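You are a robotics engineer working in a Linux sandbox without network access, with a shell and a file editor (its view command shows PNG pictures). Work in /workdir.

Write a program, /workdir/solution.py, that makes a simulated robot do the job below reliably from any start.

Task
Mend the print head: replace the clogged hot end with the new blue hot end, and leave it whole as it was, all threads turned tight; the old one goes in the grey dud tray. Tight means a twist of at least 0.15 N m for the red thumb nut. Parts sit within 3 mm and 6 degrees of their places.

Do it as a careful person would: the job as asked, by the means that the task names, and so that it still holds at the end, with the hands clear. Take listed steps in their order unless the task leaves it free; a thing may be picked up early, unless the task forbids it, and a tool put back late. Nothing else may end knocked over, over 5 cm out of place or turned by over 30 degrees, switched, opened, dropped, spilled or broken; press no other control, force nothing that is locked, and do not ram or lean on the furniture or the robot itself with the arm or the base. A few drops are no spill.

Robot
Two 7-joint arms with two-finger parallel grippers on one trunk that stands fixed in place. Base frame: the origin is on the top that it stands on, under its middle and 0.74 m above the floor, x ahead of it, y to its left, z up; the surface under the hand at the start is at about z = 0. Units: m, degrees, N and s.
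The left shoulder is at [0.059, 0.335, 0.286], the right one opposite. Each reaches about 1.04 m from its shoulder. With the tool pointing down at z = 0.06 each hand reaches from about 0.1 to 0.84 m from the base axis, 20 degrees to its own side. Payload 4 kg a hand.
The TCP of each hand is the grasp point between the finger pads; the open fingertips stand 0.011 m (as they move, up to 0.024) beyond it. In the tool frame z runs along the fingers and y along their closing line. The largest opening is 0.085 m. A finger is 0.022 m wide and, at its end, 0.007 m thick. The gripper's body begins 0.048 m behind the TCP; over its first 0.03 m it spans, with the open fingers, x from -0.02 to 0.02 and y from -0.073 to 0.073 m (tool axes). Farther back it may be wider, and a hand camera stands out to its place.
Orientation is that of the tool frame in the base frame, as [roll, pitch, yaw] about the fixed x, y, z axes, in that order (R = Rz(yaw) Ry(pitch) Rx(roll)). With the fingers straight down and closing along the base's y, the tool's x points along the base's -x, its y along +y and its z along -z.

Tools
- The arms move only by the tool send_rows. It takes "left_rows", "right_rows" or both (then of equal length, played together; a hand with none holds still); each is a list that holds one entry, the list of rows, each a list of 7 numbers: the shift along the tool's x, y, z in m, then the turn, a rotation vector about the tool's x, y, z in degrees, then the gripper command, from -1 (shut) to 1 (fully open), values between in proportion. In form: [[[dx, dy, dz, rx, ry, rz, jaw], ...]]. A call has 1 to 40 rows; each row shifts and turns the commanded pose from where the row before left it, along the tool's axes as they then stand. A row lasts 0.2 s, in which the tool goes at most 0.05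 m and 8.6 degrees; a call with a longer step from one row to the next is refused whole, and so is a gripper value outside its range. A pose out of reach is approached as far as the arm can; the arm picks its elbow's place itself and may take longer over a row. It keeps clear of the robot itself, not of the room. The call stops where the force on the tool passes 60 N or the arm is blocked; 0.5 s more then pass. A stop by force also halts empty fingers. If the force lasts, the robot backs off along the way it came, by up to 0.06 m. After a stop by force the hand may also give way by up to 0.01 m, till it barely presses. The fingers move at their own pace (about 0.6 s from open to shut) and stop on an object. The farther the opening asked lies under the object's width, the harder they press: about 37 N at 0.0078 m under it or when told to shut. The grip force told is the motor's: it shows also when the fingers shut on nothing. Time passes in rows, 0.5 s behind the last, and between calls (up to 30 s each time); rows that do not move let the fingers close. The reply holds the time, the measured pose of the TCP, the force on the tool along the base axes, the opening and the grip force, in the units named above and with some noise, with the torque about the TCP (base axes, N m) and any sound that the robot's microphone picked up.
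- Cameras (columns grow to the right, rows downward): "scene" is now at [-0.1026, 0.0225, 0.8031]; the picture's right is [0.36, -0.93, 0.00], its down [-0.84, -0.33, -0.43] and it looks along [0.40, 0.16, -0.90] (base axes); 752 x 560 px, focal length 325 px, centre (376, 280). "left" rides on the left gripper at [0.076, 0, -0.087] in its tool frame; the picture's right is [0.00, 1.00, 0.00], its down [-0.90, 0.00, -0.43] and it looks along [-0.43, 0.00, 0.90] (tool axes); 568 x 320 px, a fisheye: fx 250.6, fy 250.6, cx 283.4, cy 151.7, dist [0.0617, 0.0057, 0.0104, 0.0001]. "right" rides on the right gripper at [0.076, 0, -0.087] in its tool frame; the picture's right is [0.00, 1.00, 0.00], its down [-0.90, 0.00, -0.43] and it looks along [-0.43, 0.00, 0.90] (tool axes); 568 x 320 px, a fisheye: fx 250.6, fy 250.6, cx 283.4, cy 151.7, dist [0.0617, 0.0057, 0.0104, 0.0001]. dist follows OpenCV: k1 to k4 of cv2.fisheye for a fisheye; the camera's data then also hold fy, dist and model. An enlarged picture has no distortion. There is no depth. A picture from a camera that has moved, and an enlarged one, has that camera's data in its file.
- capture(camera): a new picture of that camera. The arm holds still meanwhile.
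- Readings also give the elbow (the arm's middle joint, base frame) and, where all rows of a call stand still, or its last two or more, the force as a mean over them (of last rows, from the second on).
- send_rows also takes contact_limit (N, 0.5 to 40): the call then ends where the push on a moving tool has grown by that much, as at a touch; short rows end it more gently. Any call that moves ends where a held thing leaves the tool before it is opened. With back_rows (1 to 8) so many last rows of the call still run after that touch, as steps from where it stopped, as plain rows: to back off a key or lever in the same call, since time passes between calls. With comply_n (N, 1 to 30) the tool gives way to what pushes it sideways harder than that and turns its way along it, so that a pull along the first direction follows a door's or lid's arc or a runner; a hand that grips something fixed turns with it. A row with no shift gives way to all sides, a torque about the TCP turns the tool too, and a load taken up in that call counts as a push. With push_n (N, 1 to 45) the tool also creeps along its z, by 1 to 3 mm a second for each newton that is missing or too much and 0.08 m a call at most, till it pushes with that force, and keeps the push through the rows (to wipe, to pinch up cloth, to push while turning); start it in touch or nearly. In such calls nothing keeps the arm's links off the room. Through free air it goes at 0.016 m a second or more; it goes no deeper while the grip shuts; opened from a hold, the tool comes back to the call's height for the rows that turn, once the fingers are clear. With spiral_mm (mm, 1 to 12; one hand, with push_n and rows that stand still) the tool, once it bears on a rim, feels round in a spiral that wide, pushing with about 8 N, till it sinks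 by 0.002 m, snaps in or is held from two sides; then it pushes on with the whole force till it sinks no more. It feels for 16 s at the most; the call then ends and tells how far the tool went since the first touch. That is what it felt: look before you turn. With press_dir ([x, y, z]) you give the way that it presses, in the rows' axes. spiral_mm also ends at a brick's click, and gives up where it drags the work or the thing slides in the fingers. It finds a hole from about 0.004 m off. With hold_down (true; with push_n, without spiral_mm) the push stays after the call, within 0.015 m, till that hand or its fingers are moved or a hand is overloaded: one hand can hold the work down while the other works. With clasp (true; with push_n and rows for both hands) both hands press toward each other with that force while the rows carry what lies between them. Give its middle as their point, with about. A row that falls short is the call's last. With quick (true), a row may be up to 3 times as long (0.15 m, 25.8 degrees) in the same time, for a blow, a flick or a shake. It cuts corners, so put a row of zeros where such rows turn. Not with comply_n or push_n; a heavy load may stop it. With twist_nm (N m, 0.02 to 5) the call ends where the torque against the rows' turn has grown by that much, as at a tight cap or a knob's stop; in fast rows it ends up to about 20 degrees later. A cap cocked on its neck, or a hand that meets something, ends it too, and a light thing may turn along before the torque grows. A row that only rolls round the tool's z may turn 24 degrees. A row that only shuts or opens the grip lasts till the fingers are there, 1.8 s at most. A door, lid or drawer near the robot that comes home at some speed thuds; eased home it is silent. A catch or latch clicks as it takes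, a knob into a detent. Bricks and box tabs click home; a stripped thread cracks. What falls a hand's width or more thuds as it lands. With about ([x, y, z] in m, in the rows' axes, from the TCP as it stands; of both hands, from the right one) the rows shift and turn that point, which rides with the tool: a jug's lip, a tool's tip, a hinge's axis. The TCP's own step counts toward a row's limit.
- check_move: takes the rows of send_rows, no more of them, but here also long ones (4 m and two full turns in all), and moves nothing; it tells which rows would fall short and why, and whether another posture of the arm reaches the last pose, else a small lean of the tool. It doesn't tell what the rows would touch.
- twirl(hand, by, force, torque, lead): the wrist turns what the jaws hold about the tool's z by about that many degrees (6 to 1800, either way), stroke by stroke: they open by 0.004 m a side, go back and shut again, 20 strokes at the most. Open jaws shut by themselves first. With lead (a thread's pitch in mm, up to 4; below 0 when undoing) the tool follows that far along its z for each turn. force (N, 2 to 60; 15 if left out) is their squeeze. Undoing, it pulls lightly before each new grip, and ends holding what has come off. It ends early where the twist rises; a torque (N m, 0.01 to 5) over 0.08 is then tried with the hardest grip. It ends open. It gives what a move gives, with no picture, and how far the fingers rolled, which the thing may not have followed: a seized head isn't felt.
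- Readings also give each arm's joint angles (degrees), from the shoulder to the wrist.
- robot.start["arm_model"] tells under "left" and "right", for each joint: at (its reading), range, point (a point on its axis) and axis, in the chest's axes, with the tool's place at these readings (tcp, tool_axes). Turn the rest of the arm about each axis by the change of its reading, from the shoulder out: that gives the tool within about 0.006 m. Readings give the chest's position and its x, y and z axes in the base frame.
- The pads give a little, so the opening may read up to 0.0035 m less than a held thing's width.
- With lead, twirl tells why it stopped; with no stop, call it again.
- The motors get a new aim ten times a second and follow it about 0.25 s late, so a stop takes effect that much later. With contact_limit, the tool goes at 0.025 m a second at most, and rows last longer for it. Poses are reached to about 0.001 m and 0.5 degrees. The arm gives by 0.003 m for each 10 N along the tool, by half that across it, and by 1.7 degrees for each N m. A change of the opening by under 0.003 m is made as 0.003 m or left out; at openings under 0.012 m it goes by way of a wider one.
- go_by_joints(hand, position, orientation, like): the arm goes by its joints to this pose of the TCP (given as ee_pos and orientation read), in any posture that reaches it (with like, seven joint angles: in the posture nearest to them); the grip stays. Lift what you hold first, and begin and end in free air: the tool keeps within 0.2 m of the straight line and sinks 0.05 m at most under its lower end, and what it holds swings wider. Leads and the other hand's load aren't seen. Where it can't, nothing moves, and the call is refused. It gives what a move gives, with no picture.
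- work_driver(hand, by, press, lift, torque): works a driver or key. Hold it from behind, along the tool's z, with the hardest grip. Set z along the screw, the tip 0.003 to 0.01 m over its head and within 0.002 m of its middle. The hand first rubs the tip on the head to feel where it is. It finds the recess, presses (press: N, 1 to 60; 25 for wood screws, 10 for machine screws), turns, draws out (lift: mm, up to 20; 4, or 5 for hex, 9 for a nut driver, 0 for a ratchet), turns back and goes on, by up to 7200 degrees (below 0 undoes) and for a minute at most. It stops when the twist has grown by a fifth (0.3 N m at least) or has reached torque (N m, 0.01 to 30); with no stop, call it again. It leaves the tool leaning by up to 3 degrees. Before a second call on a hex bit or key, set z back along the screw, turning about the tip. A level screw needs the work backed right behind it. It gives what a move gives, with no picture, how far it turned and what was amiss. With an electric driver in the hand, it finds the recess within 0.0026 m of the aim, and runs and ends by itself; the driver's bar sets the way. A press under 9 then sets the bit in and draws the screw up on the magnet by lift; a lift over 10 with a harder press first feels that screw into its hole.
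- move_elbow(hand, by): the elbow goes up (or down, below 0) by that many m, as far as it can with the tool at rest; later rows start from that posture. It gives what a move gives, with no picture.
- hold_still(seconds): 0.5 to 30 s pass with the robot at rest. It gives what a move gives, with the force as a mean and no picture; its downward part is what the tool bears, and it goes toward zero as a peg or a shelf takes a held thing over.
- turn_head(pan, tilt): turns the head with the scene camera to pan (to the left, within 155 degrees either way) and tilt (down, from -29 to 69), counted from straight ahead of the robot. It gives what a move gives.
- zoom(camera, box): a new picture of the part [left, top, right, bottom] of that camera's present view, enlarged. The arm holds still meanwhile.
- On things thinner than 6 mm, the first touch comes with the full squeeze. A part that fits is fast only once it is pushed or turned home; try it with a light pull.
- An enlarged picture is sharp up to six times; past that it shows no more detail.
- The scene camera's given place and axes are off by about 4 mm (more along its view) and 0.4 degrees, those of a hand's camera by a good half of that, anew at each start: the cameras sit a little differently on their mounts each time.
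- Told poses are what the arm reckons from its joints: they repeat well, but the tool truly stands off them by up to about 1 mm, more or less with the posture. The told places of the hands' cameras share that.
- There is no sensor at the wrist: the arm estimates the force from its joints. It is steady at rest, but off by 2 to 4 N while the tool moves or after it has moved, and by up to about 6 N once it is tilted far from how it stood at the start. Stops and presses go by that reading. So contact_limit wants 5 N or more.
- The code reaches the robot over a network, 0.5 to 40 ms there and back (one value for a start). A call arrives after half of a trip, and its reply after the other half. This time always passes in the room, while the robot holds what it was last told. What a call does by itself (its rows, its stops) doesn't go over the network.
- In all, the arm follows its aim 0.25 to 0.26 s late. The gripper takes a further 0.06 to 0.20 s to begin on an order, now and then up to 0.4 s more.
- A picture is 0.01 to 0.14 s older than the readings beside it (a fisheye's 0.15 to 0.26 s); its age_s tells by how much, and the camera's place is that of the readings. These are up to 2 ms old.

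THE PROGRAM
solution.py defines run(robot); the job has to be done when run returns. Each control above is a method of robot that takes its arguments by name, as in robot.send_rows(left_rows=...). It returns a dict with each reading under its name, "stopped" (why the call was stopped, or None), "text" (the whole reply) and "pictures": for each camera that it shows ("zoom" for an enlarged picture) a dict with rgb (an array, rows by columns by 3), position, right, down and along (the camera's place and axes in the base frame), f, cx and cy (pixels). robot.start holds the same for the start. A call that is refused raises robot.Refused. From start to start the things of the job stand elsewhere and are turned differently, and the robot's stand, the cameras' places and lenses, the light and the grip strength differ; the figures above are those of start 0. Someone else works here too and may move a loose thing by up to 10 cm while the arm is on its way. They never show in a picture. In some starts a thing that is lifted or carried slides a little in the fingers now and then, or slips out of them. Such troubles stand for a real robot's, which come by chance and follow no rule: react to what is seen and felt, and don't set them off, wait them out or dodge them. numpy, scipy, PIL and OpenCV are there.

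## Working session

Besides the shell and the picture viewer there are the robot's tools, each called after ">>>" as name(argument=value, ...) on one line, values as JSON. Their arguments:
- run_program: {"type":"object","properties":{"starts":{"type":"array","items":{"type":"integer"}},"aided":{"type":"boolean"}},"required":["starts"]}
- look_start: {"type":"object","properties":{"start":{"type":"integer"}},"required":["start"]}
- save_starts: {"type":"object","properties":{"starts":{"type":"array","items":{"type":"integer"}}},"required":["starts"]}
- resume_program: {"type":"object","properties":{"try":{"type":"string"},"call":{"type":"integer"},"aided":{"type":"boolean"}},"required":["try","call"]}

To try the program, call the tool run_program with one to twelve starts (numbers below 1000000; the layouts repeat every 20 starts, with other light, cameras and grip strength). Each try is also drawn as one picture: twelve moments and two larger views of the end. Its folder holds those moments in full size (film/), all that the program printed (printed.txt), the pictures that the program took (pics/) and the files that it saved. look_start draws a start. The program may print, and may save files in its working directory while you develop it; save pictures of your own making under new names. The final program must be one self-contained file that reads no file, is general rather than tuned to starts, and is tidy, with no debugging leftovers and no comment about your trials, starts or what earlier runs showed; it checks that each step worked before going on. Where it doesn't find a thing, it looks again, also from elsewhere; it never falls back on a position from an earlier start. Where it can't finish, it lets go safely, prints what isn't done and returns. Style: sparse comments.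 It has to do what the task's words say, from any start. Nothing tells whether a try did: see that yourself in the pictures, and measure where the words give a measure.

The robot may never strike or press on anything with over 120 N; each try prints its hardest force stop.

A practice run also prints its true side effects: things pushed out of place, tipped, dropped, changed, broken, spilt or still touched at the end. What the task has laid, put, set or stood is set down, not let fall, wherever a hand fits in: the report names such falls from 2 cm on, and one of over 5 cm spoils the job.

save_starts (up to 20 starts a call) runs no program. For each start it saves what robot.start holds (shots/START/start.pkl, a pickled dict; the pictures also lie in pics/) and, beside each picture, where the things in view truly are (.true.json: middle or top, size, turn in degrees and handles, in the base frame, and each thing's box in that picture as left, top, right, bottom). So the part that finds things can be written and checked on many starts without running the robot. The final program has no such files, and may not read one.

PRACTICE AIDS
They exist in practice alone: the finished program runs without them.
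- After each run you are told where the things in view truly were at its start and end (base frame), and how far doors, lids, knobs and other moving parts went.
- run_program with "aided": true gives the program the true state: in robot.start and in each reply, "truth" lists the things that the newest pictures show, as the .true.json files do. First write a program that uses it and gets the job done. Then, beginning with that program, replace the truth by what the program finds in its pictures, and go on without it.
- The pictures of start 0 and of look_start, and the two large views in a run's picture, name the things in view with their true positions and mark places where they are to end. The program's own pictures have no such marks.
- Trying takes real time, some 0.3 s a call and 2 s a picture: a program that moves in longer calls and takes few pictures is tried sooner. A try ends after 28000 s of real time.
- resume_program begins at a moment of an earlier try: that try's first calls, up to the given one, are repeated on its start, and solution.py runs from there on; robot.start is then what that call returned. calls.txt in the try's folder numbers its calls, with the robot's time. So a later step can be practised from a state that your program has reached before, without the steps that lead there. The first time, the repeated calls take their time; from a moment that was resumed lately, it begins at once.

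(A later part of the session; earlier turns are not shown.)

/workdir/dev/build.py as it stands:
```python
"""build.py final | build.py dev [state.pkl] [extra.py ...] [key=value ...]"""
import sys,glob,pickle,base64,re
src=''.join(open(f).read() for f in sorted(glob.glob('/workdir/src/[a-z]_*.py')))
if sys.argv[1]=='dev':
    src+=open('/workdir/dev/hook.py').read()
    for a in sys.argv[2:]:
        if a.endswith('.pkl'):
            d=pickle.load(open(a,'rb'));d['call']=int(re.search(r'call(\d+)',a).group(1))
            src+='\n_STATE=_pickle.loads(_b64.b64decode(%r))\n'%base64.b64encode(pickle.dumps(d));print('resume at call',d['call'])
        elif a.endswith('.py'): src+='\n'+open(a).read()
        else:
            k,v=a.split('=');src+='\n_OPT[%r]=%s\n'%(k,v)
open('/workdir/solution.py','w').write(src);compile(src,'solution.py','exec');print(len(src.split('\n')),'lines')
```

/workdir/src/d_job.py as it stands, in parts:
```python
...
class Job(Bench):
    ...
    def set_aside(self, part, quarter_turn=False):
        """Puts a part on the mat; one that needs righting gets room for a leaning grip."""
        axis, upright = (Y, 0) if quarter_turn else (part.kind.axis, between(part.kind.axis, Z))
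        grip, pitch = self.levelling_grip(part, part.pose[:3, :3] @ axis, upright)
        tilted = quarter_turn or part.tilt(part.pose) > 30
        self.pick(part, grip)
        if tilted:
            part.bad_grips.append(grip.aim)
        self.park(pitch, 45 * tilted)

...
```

```bash
cd /workdir; for s in 7 22 25 33; do echo == $s; grep -E "=locate|held_on_side|  pick|=lower|!!|Trace|STOP" runs/031_start$s/log.txt | sed -e 's/new hot end //' -e 's/err \[[^]]*\]//' | cut -c1-130; done
```

```text
== 7
  38    56   =locate 503.7 -187.3 11.1 ypr 95.3 0.0 0.0  Tyaw 18.0 Ttilt 90 cpu 3
  39    56   pick grip[ 502.9 -191.4   27.     5.3  -15.     0. ] o82 c23.7
  53    86    =lower [ 0.8 -0.6 -0.8] at [ 434.7 -188.8   39.4 -264.7    0.     0. ] j[ 54.  46.  51. 116. -53.  45. -55.] 
  62   104   =locate 432.7 -194.1 21.6 ypr -175.7 0.0 0.0  Tyaw 94.0 Ttilt 90 
  62   104  pick grip[ 452.6 -192.6   43.4 -175.7    0.     0. ] o38 c-2.4
  75   119   =held_on_side True 
  77   120   pick grip[ 437.5 -201.    34.3 -266.1  -30.     0. ] o82 c18.5
  91   144    =lower [ 0.7 -0.2 -0.7] at [ 389.1 -188.4   31.1 -265.7   55.     0. ] j[  85.   78.   61.   95.  -17.   67. -112.] 
 100   164   =locate 387.1 -201.2 21.6 ypr -175.8 0.0 0.0  Tyaw 4.0 Ttilt 180 
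 100   164  pick grip[ 407.  -199.7   43.4 -175.8    0.     0. ] o38 c-2.4
 112   178   =held_on_side False 
 114   180   pick grip[ 391.5 -208.4   34.3 -265.7  -30.     0. ] o82 c18.5
 131   205    =lower [ 1.  -0.8 -0.8] at [ 388.6 -199.7   30.1 -265.7   55.     0. ] j[  85.   78.   61.   97.  -18.   65. -111.] 
 140   225   =locate 385.9 -211.6 21.6 ypr -175.1 0.0 0.0  Tyaw -85.0 Ttilt 90 
 140   225  pick grip[ 405.9 -209.9   43.4 -175.1    0.     0. ] o38 c-2.4
 150   238   =held_on_side True 
 152   239   pick grip[ 390.  -218.6   34.3 -264.4  -30.     0. ] o82 c18.5
 169   264    =lower [ 0.3  0.5 -1. ] at [ 388.6 -203.5   31.  -264.4   55.     0. ] j[  85.   77.   60.   98.  -16.   64. -111.] 
 178   284   =locate 386.2 -216.0 21.6 ypr -173.7 0.0 0.0  Tyaw -174.0 Ttilt 0 
 178   284  pick grip[ 406.  -213.8   43.4 -173.7    0.     0. ] o38 c-2.4
 191   299   =held_on_side False 
 193   300   pick grip[ 390.7 -224.9   32.   -83.5   45.     0. ] o82 c20.6
 210   332    =lower [-0.6 -0.4 -0.7] at [ 391.5 -225.1   31.9 -263.4  -45.     0. ] j[ -3.  51.  20. 121. -66.  63.  -4.] 
 219   352   =locate 393.3 -214.2 21.6 ypr 7.1 0.0 0.0  Tyaw -83.0 Ttilt 90 
== 22
  41    75   =locate 370.5 -329.7 22.7 ypr -149.4 0.0 0.0  Tyaw -150.0 Ttilt 0 cpu 4
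  41    75  pick grip[ 387.7 -319.6   44.5 -149.4    0.     0. ] o38 c-2.4
  52    96   !! pick the fingers missed the new hot end
  62   120   =locate 323.5 -296.7 22.7 ypr -141.3 0.0 0.0  Tyaw -142.0 Ttilt 0 cpu 4
  62   120  pick grip[ 339.1 -284.2   44.5 -141.3    0.     0. ] o38 c-2.4
  73   140   =held_on_side False 
  75   141   pick grip[ 331.4 -300.1   35.4 -231.5  -30.     0. ] o82 c18.3
  89   170    =lower [-0.3 -0.7 -2.1] at [ 336.6 -309.9   30.6  -51.8   55.     0. ] j[-56.  80. -60. 100.  25.  72. 116.] 
 100   196   =locate 331.6 -297.9 22.7 ypr 38.9 0.0 0.0  Tyaw -51.0 Ttilt 90 
 100   196  pick grip[ 316.  -310.4   44.5 -321.1    0.     0. ] o38 c-1.8
 111   208   =held_on_side True 
 128   208   pick grip[ 327.8 -300.9   37.3  -50.1    0.     0. ] o82 c14.1
 141   234    =lower [ 0.1  0.3 -1.5] at [ 336.8 -309.1   34.6  -50.3   55.     0. ] j[-57.  83. -64.  99.  28.  75. 112.] 
 151   260   =locate 337.5 -302.1 22.7 ypr 40.7 0.0 0.0  Tyaw -139.0 Ttilt 180 
 151   260  pick grip[ 322.3 -315.1   44.5 -319.3    0.     0. ] o38 c-1.8
 159   270   =held_on_side False 
 176   270   pick grip[ 335.8 -307.2   38.6  -49.8  -15.     0. ] o82 c23.4
 191   299    =lower [-0.  -0.3  0.2] at [ 345.2 -317.2   28.4  -50.    55.     0. ] j[-57.  86. -67.  96.  31.  79. 111.] 
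 202   325   =locate 340.3 -304.3 22.7 ypr 41.7 0.0 0.0  Tyaw 38.0 Ttilt 90 
 202   325  pick grip[ 325.4 -317.6   44.5 -318.3    0.     0. ] o38 c-1.8
 213   337   =held_on_side True 
 230   338   pick grip[ 339.  -309.5   38.6 -228.4   15.     0. ] o82 c23.0
 244   362    =lower [ 0.3 -0.6 -0.9] at [ 350.9 -321.6   31.3 -228.3  -45.     0. ] j[-36.  57. -25. 102.  -2.  62. -32.] 
 255   390   =locate 347.5 -310.9 22.7 ypr 42.0 0.0 0.0  Tyaw 42.0 Ttilt 0 cpu 4
== 25
  41    60   =locate 294.0 -222.3 21.0 ypr -88.4 0.0 0.0  Tyaw -89.0 Ttilt 0 cpu 4
  41    60  pick grip[ 293.4 -202.3   42.8  -88.4    0.     0. ] o38 c-2.2
  51    74   =held_on_side False 
  53    75   pick grip[ 301.6 -218.6   33.7 -177.9  -30.     0. ] o82 c18.1
  65    99    =lower [-0.2  0.3  0.6] at [ 301.1 -241.4   30.2  -87.9   55.     0. ] j[-59.  65. -34. 132. -27.  26. 153.] 
  74   114   =locate 304.0 -230.5 21.0 ypr 2.1 0.0 0.0  Tyaw -88.0 Ttilt 90 
  74   114  pick grip[ 284.  -231.2   42.8    2.1    0.     0. ] o38 c-1.6
  87   125   =held_on_side True 
  89   126   pick grip[ 299.6 -223.4   33.6 -268.4   30.     0.1] o82 c18.6
 104   154    =lower [-0.1 -0.4  1.6] at [ 300.4 -239.2   32.6 -268.1  -45.     0. ] j[ -6.  52.  29. 139. -72.  63.  18.] 
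 113   176   =locate 303.8 -233.6 21.0 ypr 4.3 0.0 0.0  Tyaw -176.0 Ttilt 180 
 113   176  pick grip[ 283.8 -235.    42.8    4.3    0.     0. ] o38 c-0.7
 123   185   =held_on_side False 
 125   186   pick grip[ 299.7 -229.8   35.1  -85.3  -15.     0. ] o82 c16.1
 141   210    =lower [ 0.  -0.   1.6] at [ 300.9 -240.7   31.5  -85.    55.     0. ] j[-57.  63. -33. 130. -26.  30. 153.] 
 150   225   =locate 303.9 -233.9 21.0 ypr 6.5 0.0 0.0  Tyaw 96.0 Ttilt 90 
 150   225  pick grip[ 284.1 -236.2   42.8    6.5    0.     0. ] o38 c0.0
 159   233   =held_on_side True 
 161   234   pick grip[ 300.1 -233.1   37.2 -263.3   30.     0. ] o82 c25.5
 178   264    =lower [ 0.3 -0.6  1.2] at [ 302.  -244.    28.7 -263.3  -45.     0. ] j[  0.  54.  36. 136. -70.  70.  19.] 
 187   287   =locate 304.7 -232.6 21.0 ypr 8.3 0.0 0.0  Tyaw 8.0 Ttilt 0 
== 33
  37    55   =locate 461.9 -158.2 21.6 ypr -7.5 0.0 0.0  Tyaw -7.0 Ttilt 0 cpu 4
  37    55  pick grip[ 442.  -155.6   43.4   -7.5    0.     0. ] o38 c-1.8
  50    69   =held_on_side False 
  51    70   pick grip[ 441.9 -155.8   43.4   -7.     0.     0. ] o38 c-1.8
  65    87    =lower [-0.3 -0.5  0.2] at [ 375.  -153.4   43.9   -7.1    0.     0. ] j[ 19.  34. -13. 122.  16.  26. 128.] 
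  72    93   =locate 393.5 -155.9 21.6 ypr -6.9 0.0 0.0  Tyaw -7.0 Ttilt 0 
  72    93  pick grip[ 373.7 -153.6   43.4   -6.9    0.     0. ] o38 c-1.8
  85   104   =held_on_side False 
  87   105   pick grip[ 390.5 -147.9   34.3  -96.7  -30.     0. ] o82 c18.3
 100   128    =lower [ 0.1 -0.4 -1. ] at [ 388.7 -163.    30.8  -96.5   55.     0. ] j[-52.  75. -51. 130. -26.   7. 134.] 
 109   143   =locate 393.4 -150.9 21.6 ypr -6.0 0.0 0.0  Tyaw -96.0 Ttilt 90 
 109   143  pick grip[ 373.5 -148.8   43.4   -6.     0.     0. ] o38 c-1.8
 121   153   =held_on_side True 
 123   154   pick grip[ 390.  -140.7   32.  -275.6   45.     0. ] o82 c20.9
 137   183    =lower [-0.3  0.3 -0.7] at [ 389.8 -150.9   32.  -275.4  -45.     0. ] j[ 11.  51.  25. 133. -91.  64.   1.] 
 146   204   =locate 393.9 -139.6 21.6 ypr -5.0 0.0 0.0  Tyaw 175.0 Ttilt 180 
 146   204  pick grip[ 374.  -137.8   43.4   -5.     0.     0. ] o38 c-1.8
 159   215   =held_on_side False 
 161   216   pick grip[ 390.8 -132.1   34.3  -94.8  -30.     0. ] o82 c18.3
 177   241    =lower [-1.  -0.  -0.8] at [ 389.9 -142.6   30.6  -94.9   55.     0. ] j[-49.  76. -52. 129. -18.   6. 124.] 
 186   256   =locate 393.3 -130.6 21.6 ypr -5.1 0.0 0.0  Tyaw 85.0 Ttilt 90 
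```

```bash
cd /workdir; sed -i 's/axis, upright = (Y, 0) if quarter_turn/axis, upright = (-Y, 0) if quarter_turn/' src/d_job.py; python dev/build.py final; awk 'length>120{print FILENAME": "FNR}' solution.py; cp solution.py final_v2.py; cp -r src src_c6b
diff final_v1.py final_v2.py
```

```text
1346 lines
471a472,479
> def shows_flat(view, pose):
>     """Whether the new hot end's nozzle has a flat of its hexagon on top, where a corner belongs."""
>     y, z = np.meshgrid((-1.7, 0, 1.7), np.arange(-2, 9, 0.1))
>     spots = view.project(apply(pose, np.dstack([np.full_like(y, -30), y, z]))).astype(np.float32)
>     left, middle, right = 9 - 0.1 * cv2.remap(view.tone('blue'), spots, None, cv2.INTER_LINEAR).sum(axis=0)
>     return 1 < middle < 7 and middle - (left + right) / 2 < 0.35
> 
> 
979c987
<         self.grip = None
---
>         self.grip, self.quarter_turns = None, 0
1002,1004c1010,1011
<     def levelling_grip(self, part):
<         """A grip, and the pitch for setting down, that leave the part as nearly upright as can be."""
<         axis, upright = part.pose[:3, :3] @ part.kind.axis, between(part.kind.axis, Z)
---
>     def levelling_grip(self, part, axis, upright):
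>         """A grip, and the pitch for setting down, that bring this axis nearest to that angle from the vertical."""
1046a1054,1063
>     def pick_squarely(self, part, grip):
>         self.pick(part, grip)
>         if self.look_at_held() > 4:
>             raise Trouble(f'the {part.name} does not sit well in the fingers')
> 
>     def held_on_side(self):
>         """Whether the new hot end, now in the fingers, lies on a side face of its square block."""
>         pose = self.hand.pose @ self.in_hand
>         return shows_flat(self.view(apply(pose, -30 * X), 25), pose)
> 
1088c1105
<     def set_aside(self, part):
---
>     def set_aside(self, part, quarter_turn=False):
1090,1091c1107,1109
<         grip, pitch = self.levelling_grip(part)
<         tilted = part.tilt(part.pose) > 30
---
>         axis, upright = (-Y, 0) if quarter_turn else (part.kind.axis, between(part.kind.axis, Z))
>         grip, pitch = self.levelling_grip(part, part.pose[:3, :3] @ axis, upright)
>         tilted = quarter_turn or part.tilt(part.pose) > 30
1113,1114d1130
<         if self.look_at_held() > 4:
<             raise Trouble(f'the {part.name} does not sit well in the fingers')
1238c1254,1258
<         self.pick(part, grip)
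---
>         self.pick_squarely(part, grip)
>         if part is self.new and self.quarter_turns < 4 and self.held_on_side():
>             self.release()
>             self.quarter_turns += 1
>             return self.set_aside(part, quarter_turn=True)
1249c1269
<             self.pick(nut, grip)
---
>             self.pick_squarely(nut, grip)
```

>>> run_program(starts=[1307,1335,1356,1377,1398,1403,1428,1451,1470,1481,1504,1526])

```text
start 1307: the program ran to its end; ended at 1095 s after 578 calls; force stops 0; side effects: none; picture: runs/032_start1307/film.png
truly, at the start (base frame, m): new blue hot end middle [0.504, -0.19, 0.011], turned -72.0 degrees; orange fan shroud middle [0.319, -0.02, 0.054], turned -90.0 degrees; red thumb nut middle [0.33, 0.02, 0.065], turned -90.0 degrees; red thumb nut middle [0.33, -0.06, 0.065], turned -90.0 degrees; clogged hot end middle [0.326, -0.02, 0.041], turned -90.0 degrees; dud tray top [0.385, 0.155, 0.014], turned -90.0 degrees; grey dud tray middle [0.385, 0.155, 0.023], turned -90.0 degrees; print head leaflet middle [0.617, 0.004, 0.133], turned -90.0 degrees; print head carriage middle [0.346, -0.02, 0.044], turned -90.0 degrees; print head board middle [0.35, -0.02, 0.015], turned -90.0 degrees
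truly, at the end (base frame, m): new blue hot end middle [0.326, -0.019, 0.041], turned -90.0 degrees; orange fan shroud middle [0.319, -0.02, 0.054], turned -90.0 degrees; red thumb nut middle [0.33, 0.02, 0.065], turned -106.0 degrees; red thumb nut middle [0.33, -0.06, 0.065], turned 100.0 degrees; clogged hot end middle [0.386, 0.152, 0.025], turned -179.0 degrees; dud tray top [0.385, 0.155, 0.014], turned -90.0 degrees; print head carriage middle [0.346, -0.02, 0.044], turned -90.0 degrees; print head board middle [0.35, -0.02, 0.015], turned -90.0 degrees; grey dud tray middle [0.385, 0.155, 0.023], turned -90.0 degrees; print head leaflet middle [0.617, 0.004, 0.133], turned -90.0 degrees
The left nut took 0.28 N m, with its top at 74.0 mm.
The right nut took 0.28 N m, with its top at 74.0 mm.
The print head is mended.

start 1335: the program ran to its end; ended at 1091 s after 540 calls; force stops 0; side effects: none; picture: runs/032_start1335/film.png
truly, at the start (base frame, m): new blue hot end middle [0.468, -0.258, 0.021], turned 40.0 degrees; orange fan shroud middle [0.319, -0.07, 0.054], turned -90.0 degrees; red thumb nut middle [0.33, -0.03, 0.065], turned -90.0 degrees; red thumb nut middle [0.33, -0.11, 0.065], turned -90.0 degrees; clogged hot end middle [0.326, -0.07, 0.041], turned -90.0 degrees; dud tray top [0.385, 0.105, 0.014], turned -90.0 degrees; print head leaflet middle [0.622, -0.008, 0.133], turned -90.0 degrees; print head carriage middle [0.346, -0.07, 0.044], turned -90.0 degrees; grey dud tray middle [0.385, 0.105, 0.023], turned -90.0 degrees; print head board middle [0.35, -0.07, 0.015], turned -90.0 degrees
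truly, at the end (base frame, m): new blue hot end middle [0.327, -0.069, 0.041], turned -91.0 degrees; orange fan shroud middle [0.319, -0.07, 0.054], turned -90.0 degrees; red thumb nut middle [0.33, -0.03, 0.065], turned 101.0 degrees; red thumb nut middle [0.33, -0.11, 0.065], turned 154.0 degrees; clogged hot end middle [0.387, 0.105, 0.025], turned 180.0 degrees; dud tray top [0.385, 0.105, 0.014], turned -90.0 degrees; print head carriage middle [0.346, -0.07, 0.044], turned -90.0 degrees; print head board middle [0.35, -0.07, 0.015], turned -90.0 degrees; grey dud tray middle [0.385, 0.105, 0.023], turned -90.0 degrees; print head leaflet middle [0.622, -0.008, 0.133], turned -90.0 degrees
The left nut took 0.28 N m, with its top at 74.1 mm.
The right nut took 0.28 N m, with its top at 73.9 mm.
The print head is mended.

start 1356: the program ran to its end; ended at 1065 s after 552 calls; force stops 0; side effects: none; picture: runs/032_start1356/film.png
truly, at the start (base frame, m): new blue hot end middle [0.383, -0.051, 0.021], turned -77.0 degrees; orange fan shroud middle [0.319, 0.08, 0.054], turned -90.0 degrees; red thumb nut middle [0.33, 0.12, 0.065], turned -90.0 degrees; red thumb nut middle [0.33, 0.04, 0.065], turned -90.0 degrees; clogged hot end middle [0.326, 0.08, 0.041], turned -90.0 degrees; dud tray top [0.385, 0.255, 0.014], turned -90.0 degrees; grey dud tray middle [0.385, 0.255, 0.023], turned -90.0 degrees; print head leaflet middle [0.616, 0.161, 0.133], turned -92.0 degrees; print head carriage middle [0.346, 0.08, 0.044], turned -90.0 degrees; print head board middle [0.35, 0.08, 0.015], turned -90.0 degrees
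truly, at the end (base frame, m): new blue hot end middle [0.327, 0.081, 0.041], turned -91.0 degrees; orange fan shroud middle [0.319, 0.08, 0.054], turned -90.0 degrees; red thumb nut middle [0.33, 0.12, 0.065], turned -69.0 degrees; red thumb nut middle [0.33, 0.04, 0.065], turned 97.0 degrees; clogged hot end middle [0.386, 0.256, 0.025], turned -180.0 degrees; dud tray top [0.385, 0.255, 0.014], turned -90.0 degrees; print head carriage middle [0.346, 0.08, 0.044], turned -90.0 degrees; print head board middle [0.35, 0.08, 0.015], turned -90.0 degrees; grey dud tray middle [0.385, 0.255, 0.023], turned -90.0 degrees; print head leaflet middle [0.616, 0.161, 0.133], turned -92.0 degrees
Trying again: the arm did not get where it was sent
Trying again: the arm did not get where it was sent
The left nut took 0.28 N m, with its top at 73.8 mm.
The right nut took 0.28 N m, with its top at 73.7 mm.
Trying again: the arm did not get where it was sent
Trying again: the arm did not get where it was sent
The print head is mended.

start 1377: the program ran to its end; ended at 996 s after 496 calls; force stops 0; side effects: none; picture: runs/032_start1377/film.png
truly, at the start (base frame, m): new blue hot end middle [0.378, -0.092, 0.021], turned 1.0 degrees; orange fan shroud middle [0.269, -0.02, 0.054], turned -90.0 degrees; red thumb nut middle [0.28, 0.02, 0.065], turned -90.0 degrees; red thumb nut middle [0.28, -0.06, 0.065], turned -90.0 degrees; clogged hot end middle [0.276, -0.02, 0.041], turned -90.0 degrees; dud tray top [0.335, 0.155, 0.014], turned -90.0 degrees; grey dud tray middle [0.335, 0.155, 0.023], turned -90.0 degrees; print head leaflet middle [0.568, 0.05, 0.133], turned -90.0 degrees; print head carriage middle [0.296, -0.02, 0.044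], turned -90.0 degrees; print head board middle [0.3, -0.02, 0.015], turned -90.0 degrees
truly, at the end (base frame, m): new blue hot end middle [0.276, -0.019, 0.041], turned -91.0 degrees; orange fan shroud middle [0.27, -0.02, 0.054], turned -90.0 degrees; red thumb nut middle [0.28, 0.02, 0.065], turned 94.0 degrees; red thumb nut middle [0.28, -0.06, 0.065], turned 117.0 degrees; clogged hot end middle [0.338, 0.154, 0.025], turned 179.0 degrees; dud tray top [0.335, 0.155, 0.014], turned -90.0 degrees; print head carriage middle [0.296, -0.02, 0.044], turned -90.0 degrees; print head board middle [0.3, -0.02, 0.015], turned -90.0 degrees; grey dud tray middle [0.335, 0.155, 0.023], turned -90.0 degrees; print head leaflet middle [0.568, 0.05, 0.133], turned -90.0 degrees
The left nut took 0.28 N m, with its top at 73.9 mm.
The right nut took 0.28 N m, with its top at 74.0 mm.
The print head is mended.

start 1398: the program ran to its end; ended at 1014 s after 528 calls; force stops 0; side effects: none; picture: runs/032_start1398/film.png
truly, at the start (base frame, m): new blue hot end middle [0.324, -0.163, 0.021], turned 71.0 degrees; orange fan shroud middle [0.269, 0.03, 0.054], turned -90.0 degrees; red thumb nut middle [0.28, 0.07, 0.065], turned -90.0 degrees; red thumb nut middle [0.28, -0.01, 0.065], turned -90.0 degrees; clogged hot end middle [0.276, 0.03, 0.041], turned -90.0 degrees; dud tray top [0.335, 0.205, 0.014], turned -90.0 degrees; grey dud tray middle [0.335, 0.205, 0.023], turned -90.0 degrees; print head leaflet middle [0.563, 0.014, 0.133], turned -87.0 degrees; print head carriage middle [0.296, 0.03, 0.044], turned -90.0 degrees; print head board middle [0.3, 0.03, 0.015], turned -90.0 degrees; folded cleaning cloth middle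 [0.89, 0.36, 0.13], turned 180.0 degrees
truly, at the end (base frame, m): new blue hot end middle [0.277, 0.031, 0.041], turned -90.0 degrees; orange fan shroud middle [0.269, 0.031, 0.054], turned -90.0 degrees; red thumb nut middle [0.28, 0.07, 0.065], turned 85.0 degrees; red thumb nut middle [0.281, -0.01, 0.065], turned 102.0 degrees; clogged hot end middle [0.336, 0.203, 0.025], turned 180.0 degrees; dud tray top [0.335, 0.205, 0.014], turned -90.0 degrees; print head carriage middle [0.296, 0.03, 0.044], turned -89.0 degrees; print head board middle [0.3, 0.03, 0.015], turned -90.0 degrees; print head leaflet middle [0.563, 0.014, 0.133], turned -87.0 degrees; grey dud tray middle [0.335, 0.205, 0.023], turned -90.0 degrees
The left nut took 0.28 N m, with its top at 74.4 mm.
The right nut took 0.28 N m, with its top at 74.3 mm.
The print head is mended.

start 1403: the program ran to its end; ended at 956 s after 493 calls; force stops 0; side effects: none; picture: runs/032_start1403/film.png
truly, at the start (base frame, m): new blue hot end middle [0.365, -0.226, 0.021], turned 47.0 degrees; orange fan shroud middle [0.319, -0.02, 0.054], turned -90.0 degrees; red thumb nut middle [0.33, 0.02, 0.065], turned -90.0 degrees; red thumb nut middle [0.33, -0.06, 0.065], turned -90.0 degrees; clogged hot end middle [0.326, -0.02, 0.041], turned -90.0 degrees; dud tray top [0.35, 0.111, 0.014], turned -30.0 degrees; print head leaflet middle [0.609, -0.068, 0.133], turned -91.0 degrees; grey dud tray middle [0.35, 0.111, 0.023], turned -30.0 degrees; print head carriage middle [0.346, -0.02, 0.044], turned -90.0 degrees; print head board middle [0.35, -0.02, 0.015], turned -90.0 degrees
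truly, at the end (base frame, m): new blue hot end middle [0.326, -0.019, 0.041], turned -90.0 degrees; orange fan shroud middle [0.319, -0.02, 0.054], turned -90.0 degrees; red thumb nut middle [0.33, 0.02, 0.065], turned 165.0 degrees; red thumb nut middle [0.33, -0.06, 0.065], turned 92.0 degrees; clogged hot end middle [0.352, 0.113, 0.025], turned -120.0 degrees; dud tray top [0.35, 0.111, 0.014], turned -30.0 degrees; print head carriage middle [0.346, -0.02, 0.044], turned -90.0 degrees; print head board middle [0.35, -0.02, 0.015], turned -90.0 degrees; grey dud tray middle [0.35, 0.111, 0.023], turned -30.0 degrees; print head leaflet middle [0.609, -0.068, 0.133], turned -91.0 degrees
The left nut took 0.28 N m, with its top at 74.1 mm.
The right nut took 0.28 N m, with its top at 74.0 mm.
The print head is mended.

start 1428: the program ran to its end; ended at 1001 s after 509 calls; force stops 0; side effects: none; picture: runs/032_start1428/film.png
truly, at the start (base frame, m): new blue hot end middle [0.46, -0.194, 0.021], turned -22.0 degrees; orange fan shroud middle [0.319, -0.12, 0.054], turned -90.0 degrees; red thumb nut middle [0.33, -0.08, 0.065], turned -90.0 degrees; red thumb nut middle [0.33, -0.16, 0.065], turned -90.0 degrees; clogged hot end middle [0.326, -0.12, 0.041], turned -90.0 degrees; dud tray top [0.385, 0.055, 0.014], turned -90.0 degrees; print head leaflet middle [0.618, -0.137, 0.133], turned -92.0 degrees; grey dud tray middle [0.385, 0.055, 0.023], turned -90.0 degrees; print head carriage middle [0.346, -0.12, 0.044], turned -90.0 degrees; print head board middle [0.35, -0.12, 0.015], turned -90.0 degrees
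truly, at the end (base frame, m): new blue hot end middle [0.327, -0.12, 0.041], turned -91.0 degrees; orange fan shroud middle [0.32, -0.12, 0.054], turned -91.0 degrees; red thumb nut middle [0.331, -0.08, 0.065], turned 65.0 degrees; red thumb nut middle [0.33, -0.16, 0.065], turned 138.0 degrees; clogged hot end middle [0.384, 0.054, 0.025], turned 180.0 degrees; dud tray top [0.385, 0.055, 0.014], turned -90.0 degrees; print head carriage middle [0.346, -0.12, 0.044], turned -90.0 degrees; print head board middle [0.35, -0.12, 0.015], turned -90.0 degrees; grey dud tray middle [0.385, 0.055, 0.023], turned -90.0 degrees; print head leaflet middle [0.618, -0.137, 0.133], turned -92.0 degrees
The left nut took 0.28 N m, with its top at 74.0 mm.
The right nut took 0.28 N m, with its top at 73.8 mm.
The print head is mended.

start 1451: the program ran to its end; ended at 994 s after 508 calls; force stops 0; side effects: none; picture: runs/032_start1451/film.png
truly, at the start (base frame, m): new blue hot end middle [0.391, -0.229, 0.021], turned 124.0 degrees; orange fan shroud middle [0.269, -0.02, 0.054], turned -90.0 degrees; red thumb nut middle [0.28, 0.02, 0.065], turned -90.0 degrees; red thumb nut middle [0.28, -0.06, 0.065], turned -90.0 degrees; clogged hot end middle [0.276, -0.02, 0.041], turned -90.0 degrees; dud tray top [0.335, 0.155, 0.014], turned -90.0 degrees; print head leaflet middle [0.563, 0.007, 0.133], turned -88.0 degrees; grey dud tray middle [0.335, 0.155, 0.023], turned -90.0 degrees; print head carriage middle [0.296, -0.02, 0.044], turned -90.0 degrees; print head board middle [0.3, -0.02, 0.015], turned -90.0 degrees
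truly, at the end (base frame, m): new blue hot end middle [0.276, -0.02, 0.041], turned -91.0 degrees; orange fan shroud middle [0.27, -0.019, 0.054], turned -91.0 degrees; red thumb nut middle [0.28, 0.02, 0.065], turned 91.0 degrees; red thumb nut middle [0.28, -0.06, 0.065], turned 110.0 degrees; clogged hot end middle [0.335, 0.155, 0.025], turned -180.0 degrees; dud tray top [0.335, 0.155, 0.014], turned -90.0 degrees; print head carriage middle [0.296, -0.02, 0.044], turned -90.0 degrees; print head board middle [0.3, -0.02, 0.015], turned -90.0 degrees; grey dud tray middle [0.335, 0.155, 0.023], turned -90.0 degrees; print head leaflet middle [0.563, 0.007, 0.133], turned -88.0 degrees
The left nut took 0.28 N m, with its top at 74.2 mm.
The right nut took 0.28 N m, with its top at 74.2 mm.
The print head is mended.

start 1470: the program ran to its end; ended at 1006 s after 518 calls; force stops 0; side effects: none; picture: runs/032_start1470/film.png
truly, at the start (base frame, m): new blue hot end middle [0.406, -0.14, 0.021], turned 99.0 degrees; orange fan shroud middle [0.319, -0.02, 0.054], turned -90.0 degrees; red thumb nut middle [0.33, 0.02, 0.065], turned -90.0 degrees; red thumb nut middle [0.33, -0.06, 0.065], turned -90.0 degrees; clogged hot end middle [0.326, -0.02, 0.041], turned -90.0 degrees; dud tray top [0.385, 0.155, 0.014], turned -90.0 degrees; grey dud tray middle [0.385, 0.155, 0.023], turned -90.0 degrees; print head leaflet middle [0.613, -0.024, 0.133], turned -93.0 degrees; print head carriage middle [0.346, -0.02, 0.044], turned -90.0 degrees; print head board middle [0.35, -0.02, 0.015], turned -90.0 degrees
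truly, at the end (base frame, m): new blue hot end middle [0.327, -0.02, 0.041], turned -90.0 degrees; orange fan shroud middle [0.319, -0.02, 0.054], turned -89.0 degrees; red thumb nut middle [0.33, 0.02, 0.065], turned 99.0 degrees; red thumb nut middle [0.33, -0.06, 0.065], turned 99.0 degrees; clogged hot end middle [0.386, 0.153, 0.025], turned -179.0 degrees; dud tray top [0.385, 0.155, 0.014], turned -90.0 degrees; print head carriage middle [0.346, -0.02, 0.044], turned -89.0 degrees; print head board middle [0.35, -0.02, 0.015], turned -90.0 degrees; print head leaflet middle [0.613, -0.024, 0.133], turned -93.0 degrees; grey dud tray middle [0.385, 0.155, 0.023], turned -90.0 degrees
The left nut took 0.28 N m, with its top at 74.1 mm.
The right nut took 0.28 N m, with its top at 74.0 mm.
The print head is mended.

start 1481: the program ran to its end; ended at 1038 s after 525 calls; force stops 0; side effects: none; picture: runs/032_start1481/film.png
truly, at the start (base frame, m): new blue hot end middle [0.423, -0.137, 0.021], turned -21.0 degrees; orange fan shroud middle [0.319, -0.02, 0.054], turned -90.0 degrees; red thumb nut middle [0.33, 0.02, 0.065], turned -90.0 degrees; red thumb nut middle [0.33, -0.06, 0.065], turned -90.0 degrees; clogged hot end middle [0.326, -0.02, 0.041], turned -90.0 degrees; dud tray top [0.385, 0.155, 0.014], turned -90.0 degrees; grey dud tray middle [0.385, 0.155, 0.023], turned -90.0 degrees; print head carriage middle [0.346, -0.02, 0.044], turned -90.0 degrees; print head leaflet middle [0.614, -0.023, 0.133], turned -93.0 degrees; print head board middle [0.35, -0.02, 0.015], turned -90.0 degrees
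truly, at the end (base frame, m): new blue hot end middle [0.327, -0.02, 0.041], turned -90.0 degrees; orange fan shroud middle [0.319, -0.02, 0.054], turned -90.0 degrees; red thumb nut middle [0.33, 0.02, 0.065], turned -130.0 degrees; red thumb nut middle [0.33, -0.06, 0.065], turned 165.0 degrees; clogged hot end middle [0.385, 0.155, 0.025], turned 180.0 degrees; dud tray top [0.385, 0.155, 0.014], turned -90.0 degrees; print head carriage middle [0.346, -0.02, 0.044], turned -90.0 degrees; print head board middle [0.35, -0.02, 0.015], turned -90.0 degrees; print head leaflet middle [0.614, -0.023, 0.133], turned -93.0 degrees; grey dud tray middle [0.385, 0.155, 0.023], turned -90.0 degrees
Trying again: it slipped out of the fingers
Trying again: it slipped out of the fingers
The left nut took 0.28 N m, with its top at 74.2 mm.
The right nut took 0.28 N m, with its top at 74.1 mm.
The print head is mended.

start 1504: the program ran to its end; ended at 1051 s after 580 calls; force stops 0; side effects: none; picture: runs/032_start1504/film.png
truly, at the start (base frame, m): new blue hot end middle [0.356, -0.149, 0.021], turned 151.0 degrees; orange fan shroud middle [0.319, -0.02, 0.054], turned -90.0 degrees; red thumb nut middle [0.33, 0.02, 0.065], turned -90.0 degrees; red thumb nut middle [0.33, -0.06, 0.065], turned -90.0 degrees; clogged hot end middle [0.326, -0.02, 0.041], turned -90.0 degrees; dud tray top [0.385, 0.155, 0.014], turned -90.0 degrees; print head leaflet middle [0.606, -0.04, 0.133], turned -91.0 degrees; print head carriage middle [0.346, -0.02, 0.044], turned -90.0 degrees; grey dud tray middle [0.385, 0.155, 0.023], turned -90.0 degrees; print head board middle [0.35, -0.02, 0.015], turned -90.0 degrees
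truly, at the end (base frame, m): new blue hot end middle [0.327, -0.019, 0.041], turned -91.0 degrees; orange fan shroud middle [0.32, -0.019, 0.054], turned -90.0 degrees; red thumb nut middle [0.331, 0.02, 0.065], turned 106.0 degrees; red thumb nut middle [0.33, -0.06, 0.065], turned -178.0 degrees; clogged hot end middle [0.386, 0.154, 0.025], turned 180.0 degrees; dud tray top [0.385, 0.155, 0.014], turned -90.0 degrees; print head carriage middle [0.346, -0.02, 0.044], turned -90.0 degrees; print head board middle [0.35, -0.02, 0.015], turned -90.0 degrees; print head leaflet middle [0.606, -0.04, 0.133], turned -91.0 degrees; grey dud tray middle [0.385, 0.155, 0.023], turned -90.0 degrees
The left nut took 0.28 N m, with its top at 73.9 mm.
Trying again: the fingers missed the right nut
The right nut took 0.28 N m, with its top at 74.1 mm.
The print head is mended.

start 1526: the program ran to its end; ended at 998 s after 514 calls; force stops 0; side effects: none; picture: runs/032_start1526/film.png
truly, at the start (base frame, m): new blue hot end middle [0.326, -0.178, 0.021], turned -81.0 degrees; orange fan shroud middle [0.269, 0.03, 0.054], turned -90.0 degrees; red thumb nut middle [0.28, 0.07, 0.065], turned -90.0 degrees; red thumb nut middle [0.28, -0.01, 0.065], turned -90.0 degrees; clogged hot end middle [0.276, 0.03, 0.041], turned -90.0 degrees; dud tray top [0.335, 0.205, 0.014], turned -90.0 degrees; grey dud tray middle [0.335, 0.205, 0.023], turned -90.0 degrees; print head leaflet middle [0.564, 0.031, 0.133], turned -92.0 degrees; print head carriage middle [0.296, 0.03, 0.044], turned -90.0 degrees; print head board middle [0.3, 0.03, 0.015], turned -90.0 degrees; folded cleaning cloth middle [0.89, 0.36, 0.13], turned 180.0 degrees
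truly, at the end (base frame, m): new blue hot end middle [0.277, 0.03, 0.041], turned -89.0 degrees; orange fan shroud middle [0.269, 0.03, 0.054], turned -90.0 degrees; red thumb nut middle [0.28, 0.07, 0.065], turned 82.0 degrees; red thumb nut middle [0.28, -0.01, 0.065], turned 128.0 degrees; clogged hot end middle [0.336, 0.205, 0.025], turned 180.0 degrees; dud tray top [0.335, 0.205, 0.014], turned -90.0 degrees; print head carriage middle [0.296, 0.03, 0.044], turned -90.0 degrees; print head board middle [0.3, 0.03, 0.015], turned -90.0 degrees; grey dud tray middle [0.335, 0.205, 0.023], turned -90.0 degrees; print head leaflet middle [0.564, 0.031, 0.133], turned -92.0 degrees
The left nut took 0.28 N m, with its top at 73.9 mm.
The right nut took 0.28 N m, with its top at 73.9 mm.
The print head is mended.
```

```bash
cd /workdir; cmp solution.py final_v2.py && echo same; ls runs | tail -30; wc -l solution.py
```

```text
same
028_start1148
028_start1169
028_start1190
028_start1211
028_start1233
028_start1254
029_start1019
029_start1127
029_start1211
029_start1233
030_start1019
030_start1127
030_start1211
030_start1233
031_start22
031_start25
031_start33
031_start7
032_start1307
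032_start1335
032_start1356
032_start1377
032_start1398
032_start1403
032_start1428
032_start1451
032_start1470
032_start1481
032_start1504
032_start1526
1345 solution.py
```

```bash
cd /workdir; ls runs/032_start1356 runs/032_start1481; cat runs/032_start1356/printed.txt; echo ------; cat runs/032_start1481/printed.txt
```

```text
runs/032_start1356:
calls.txt
film
film.png
pics
printed.txt
solution.py

runs/032_start1481:
calls.txt
film
film.png
pics
printed.txt
solution.py
Trying again: the arm did not get where it was sent
Trying again: the arm did not get where it was sent
The left nut took 0.28 N m, with its top at 73.8 mm.
The right nut took 0.28 N m, with its top at 73.7 mm.
Trying again: the arm did not get where it was sent
Trying again: the arm did not get where it was sent
The print head is mended.
------
Trying again: it slipped out of the fingers
Trying again: it slipped out of the fingers
The left nut took 0.28 N m, with its top at 74.2 mm.
The right nut took 0.28 N m, with its top at 74.1 mm.
The print head is mended.
```

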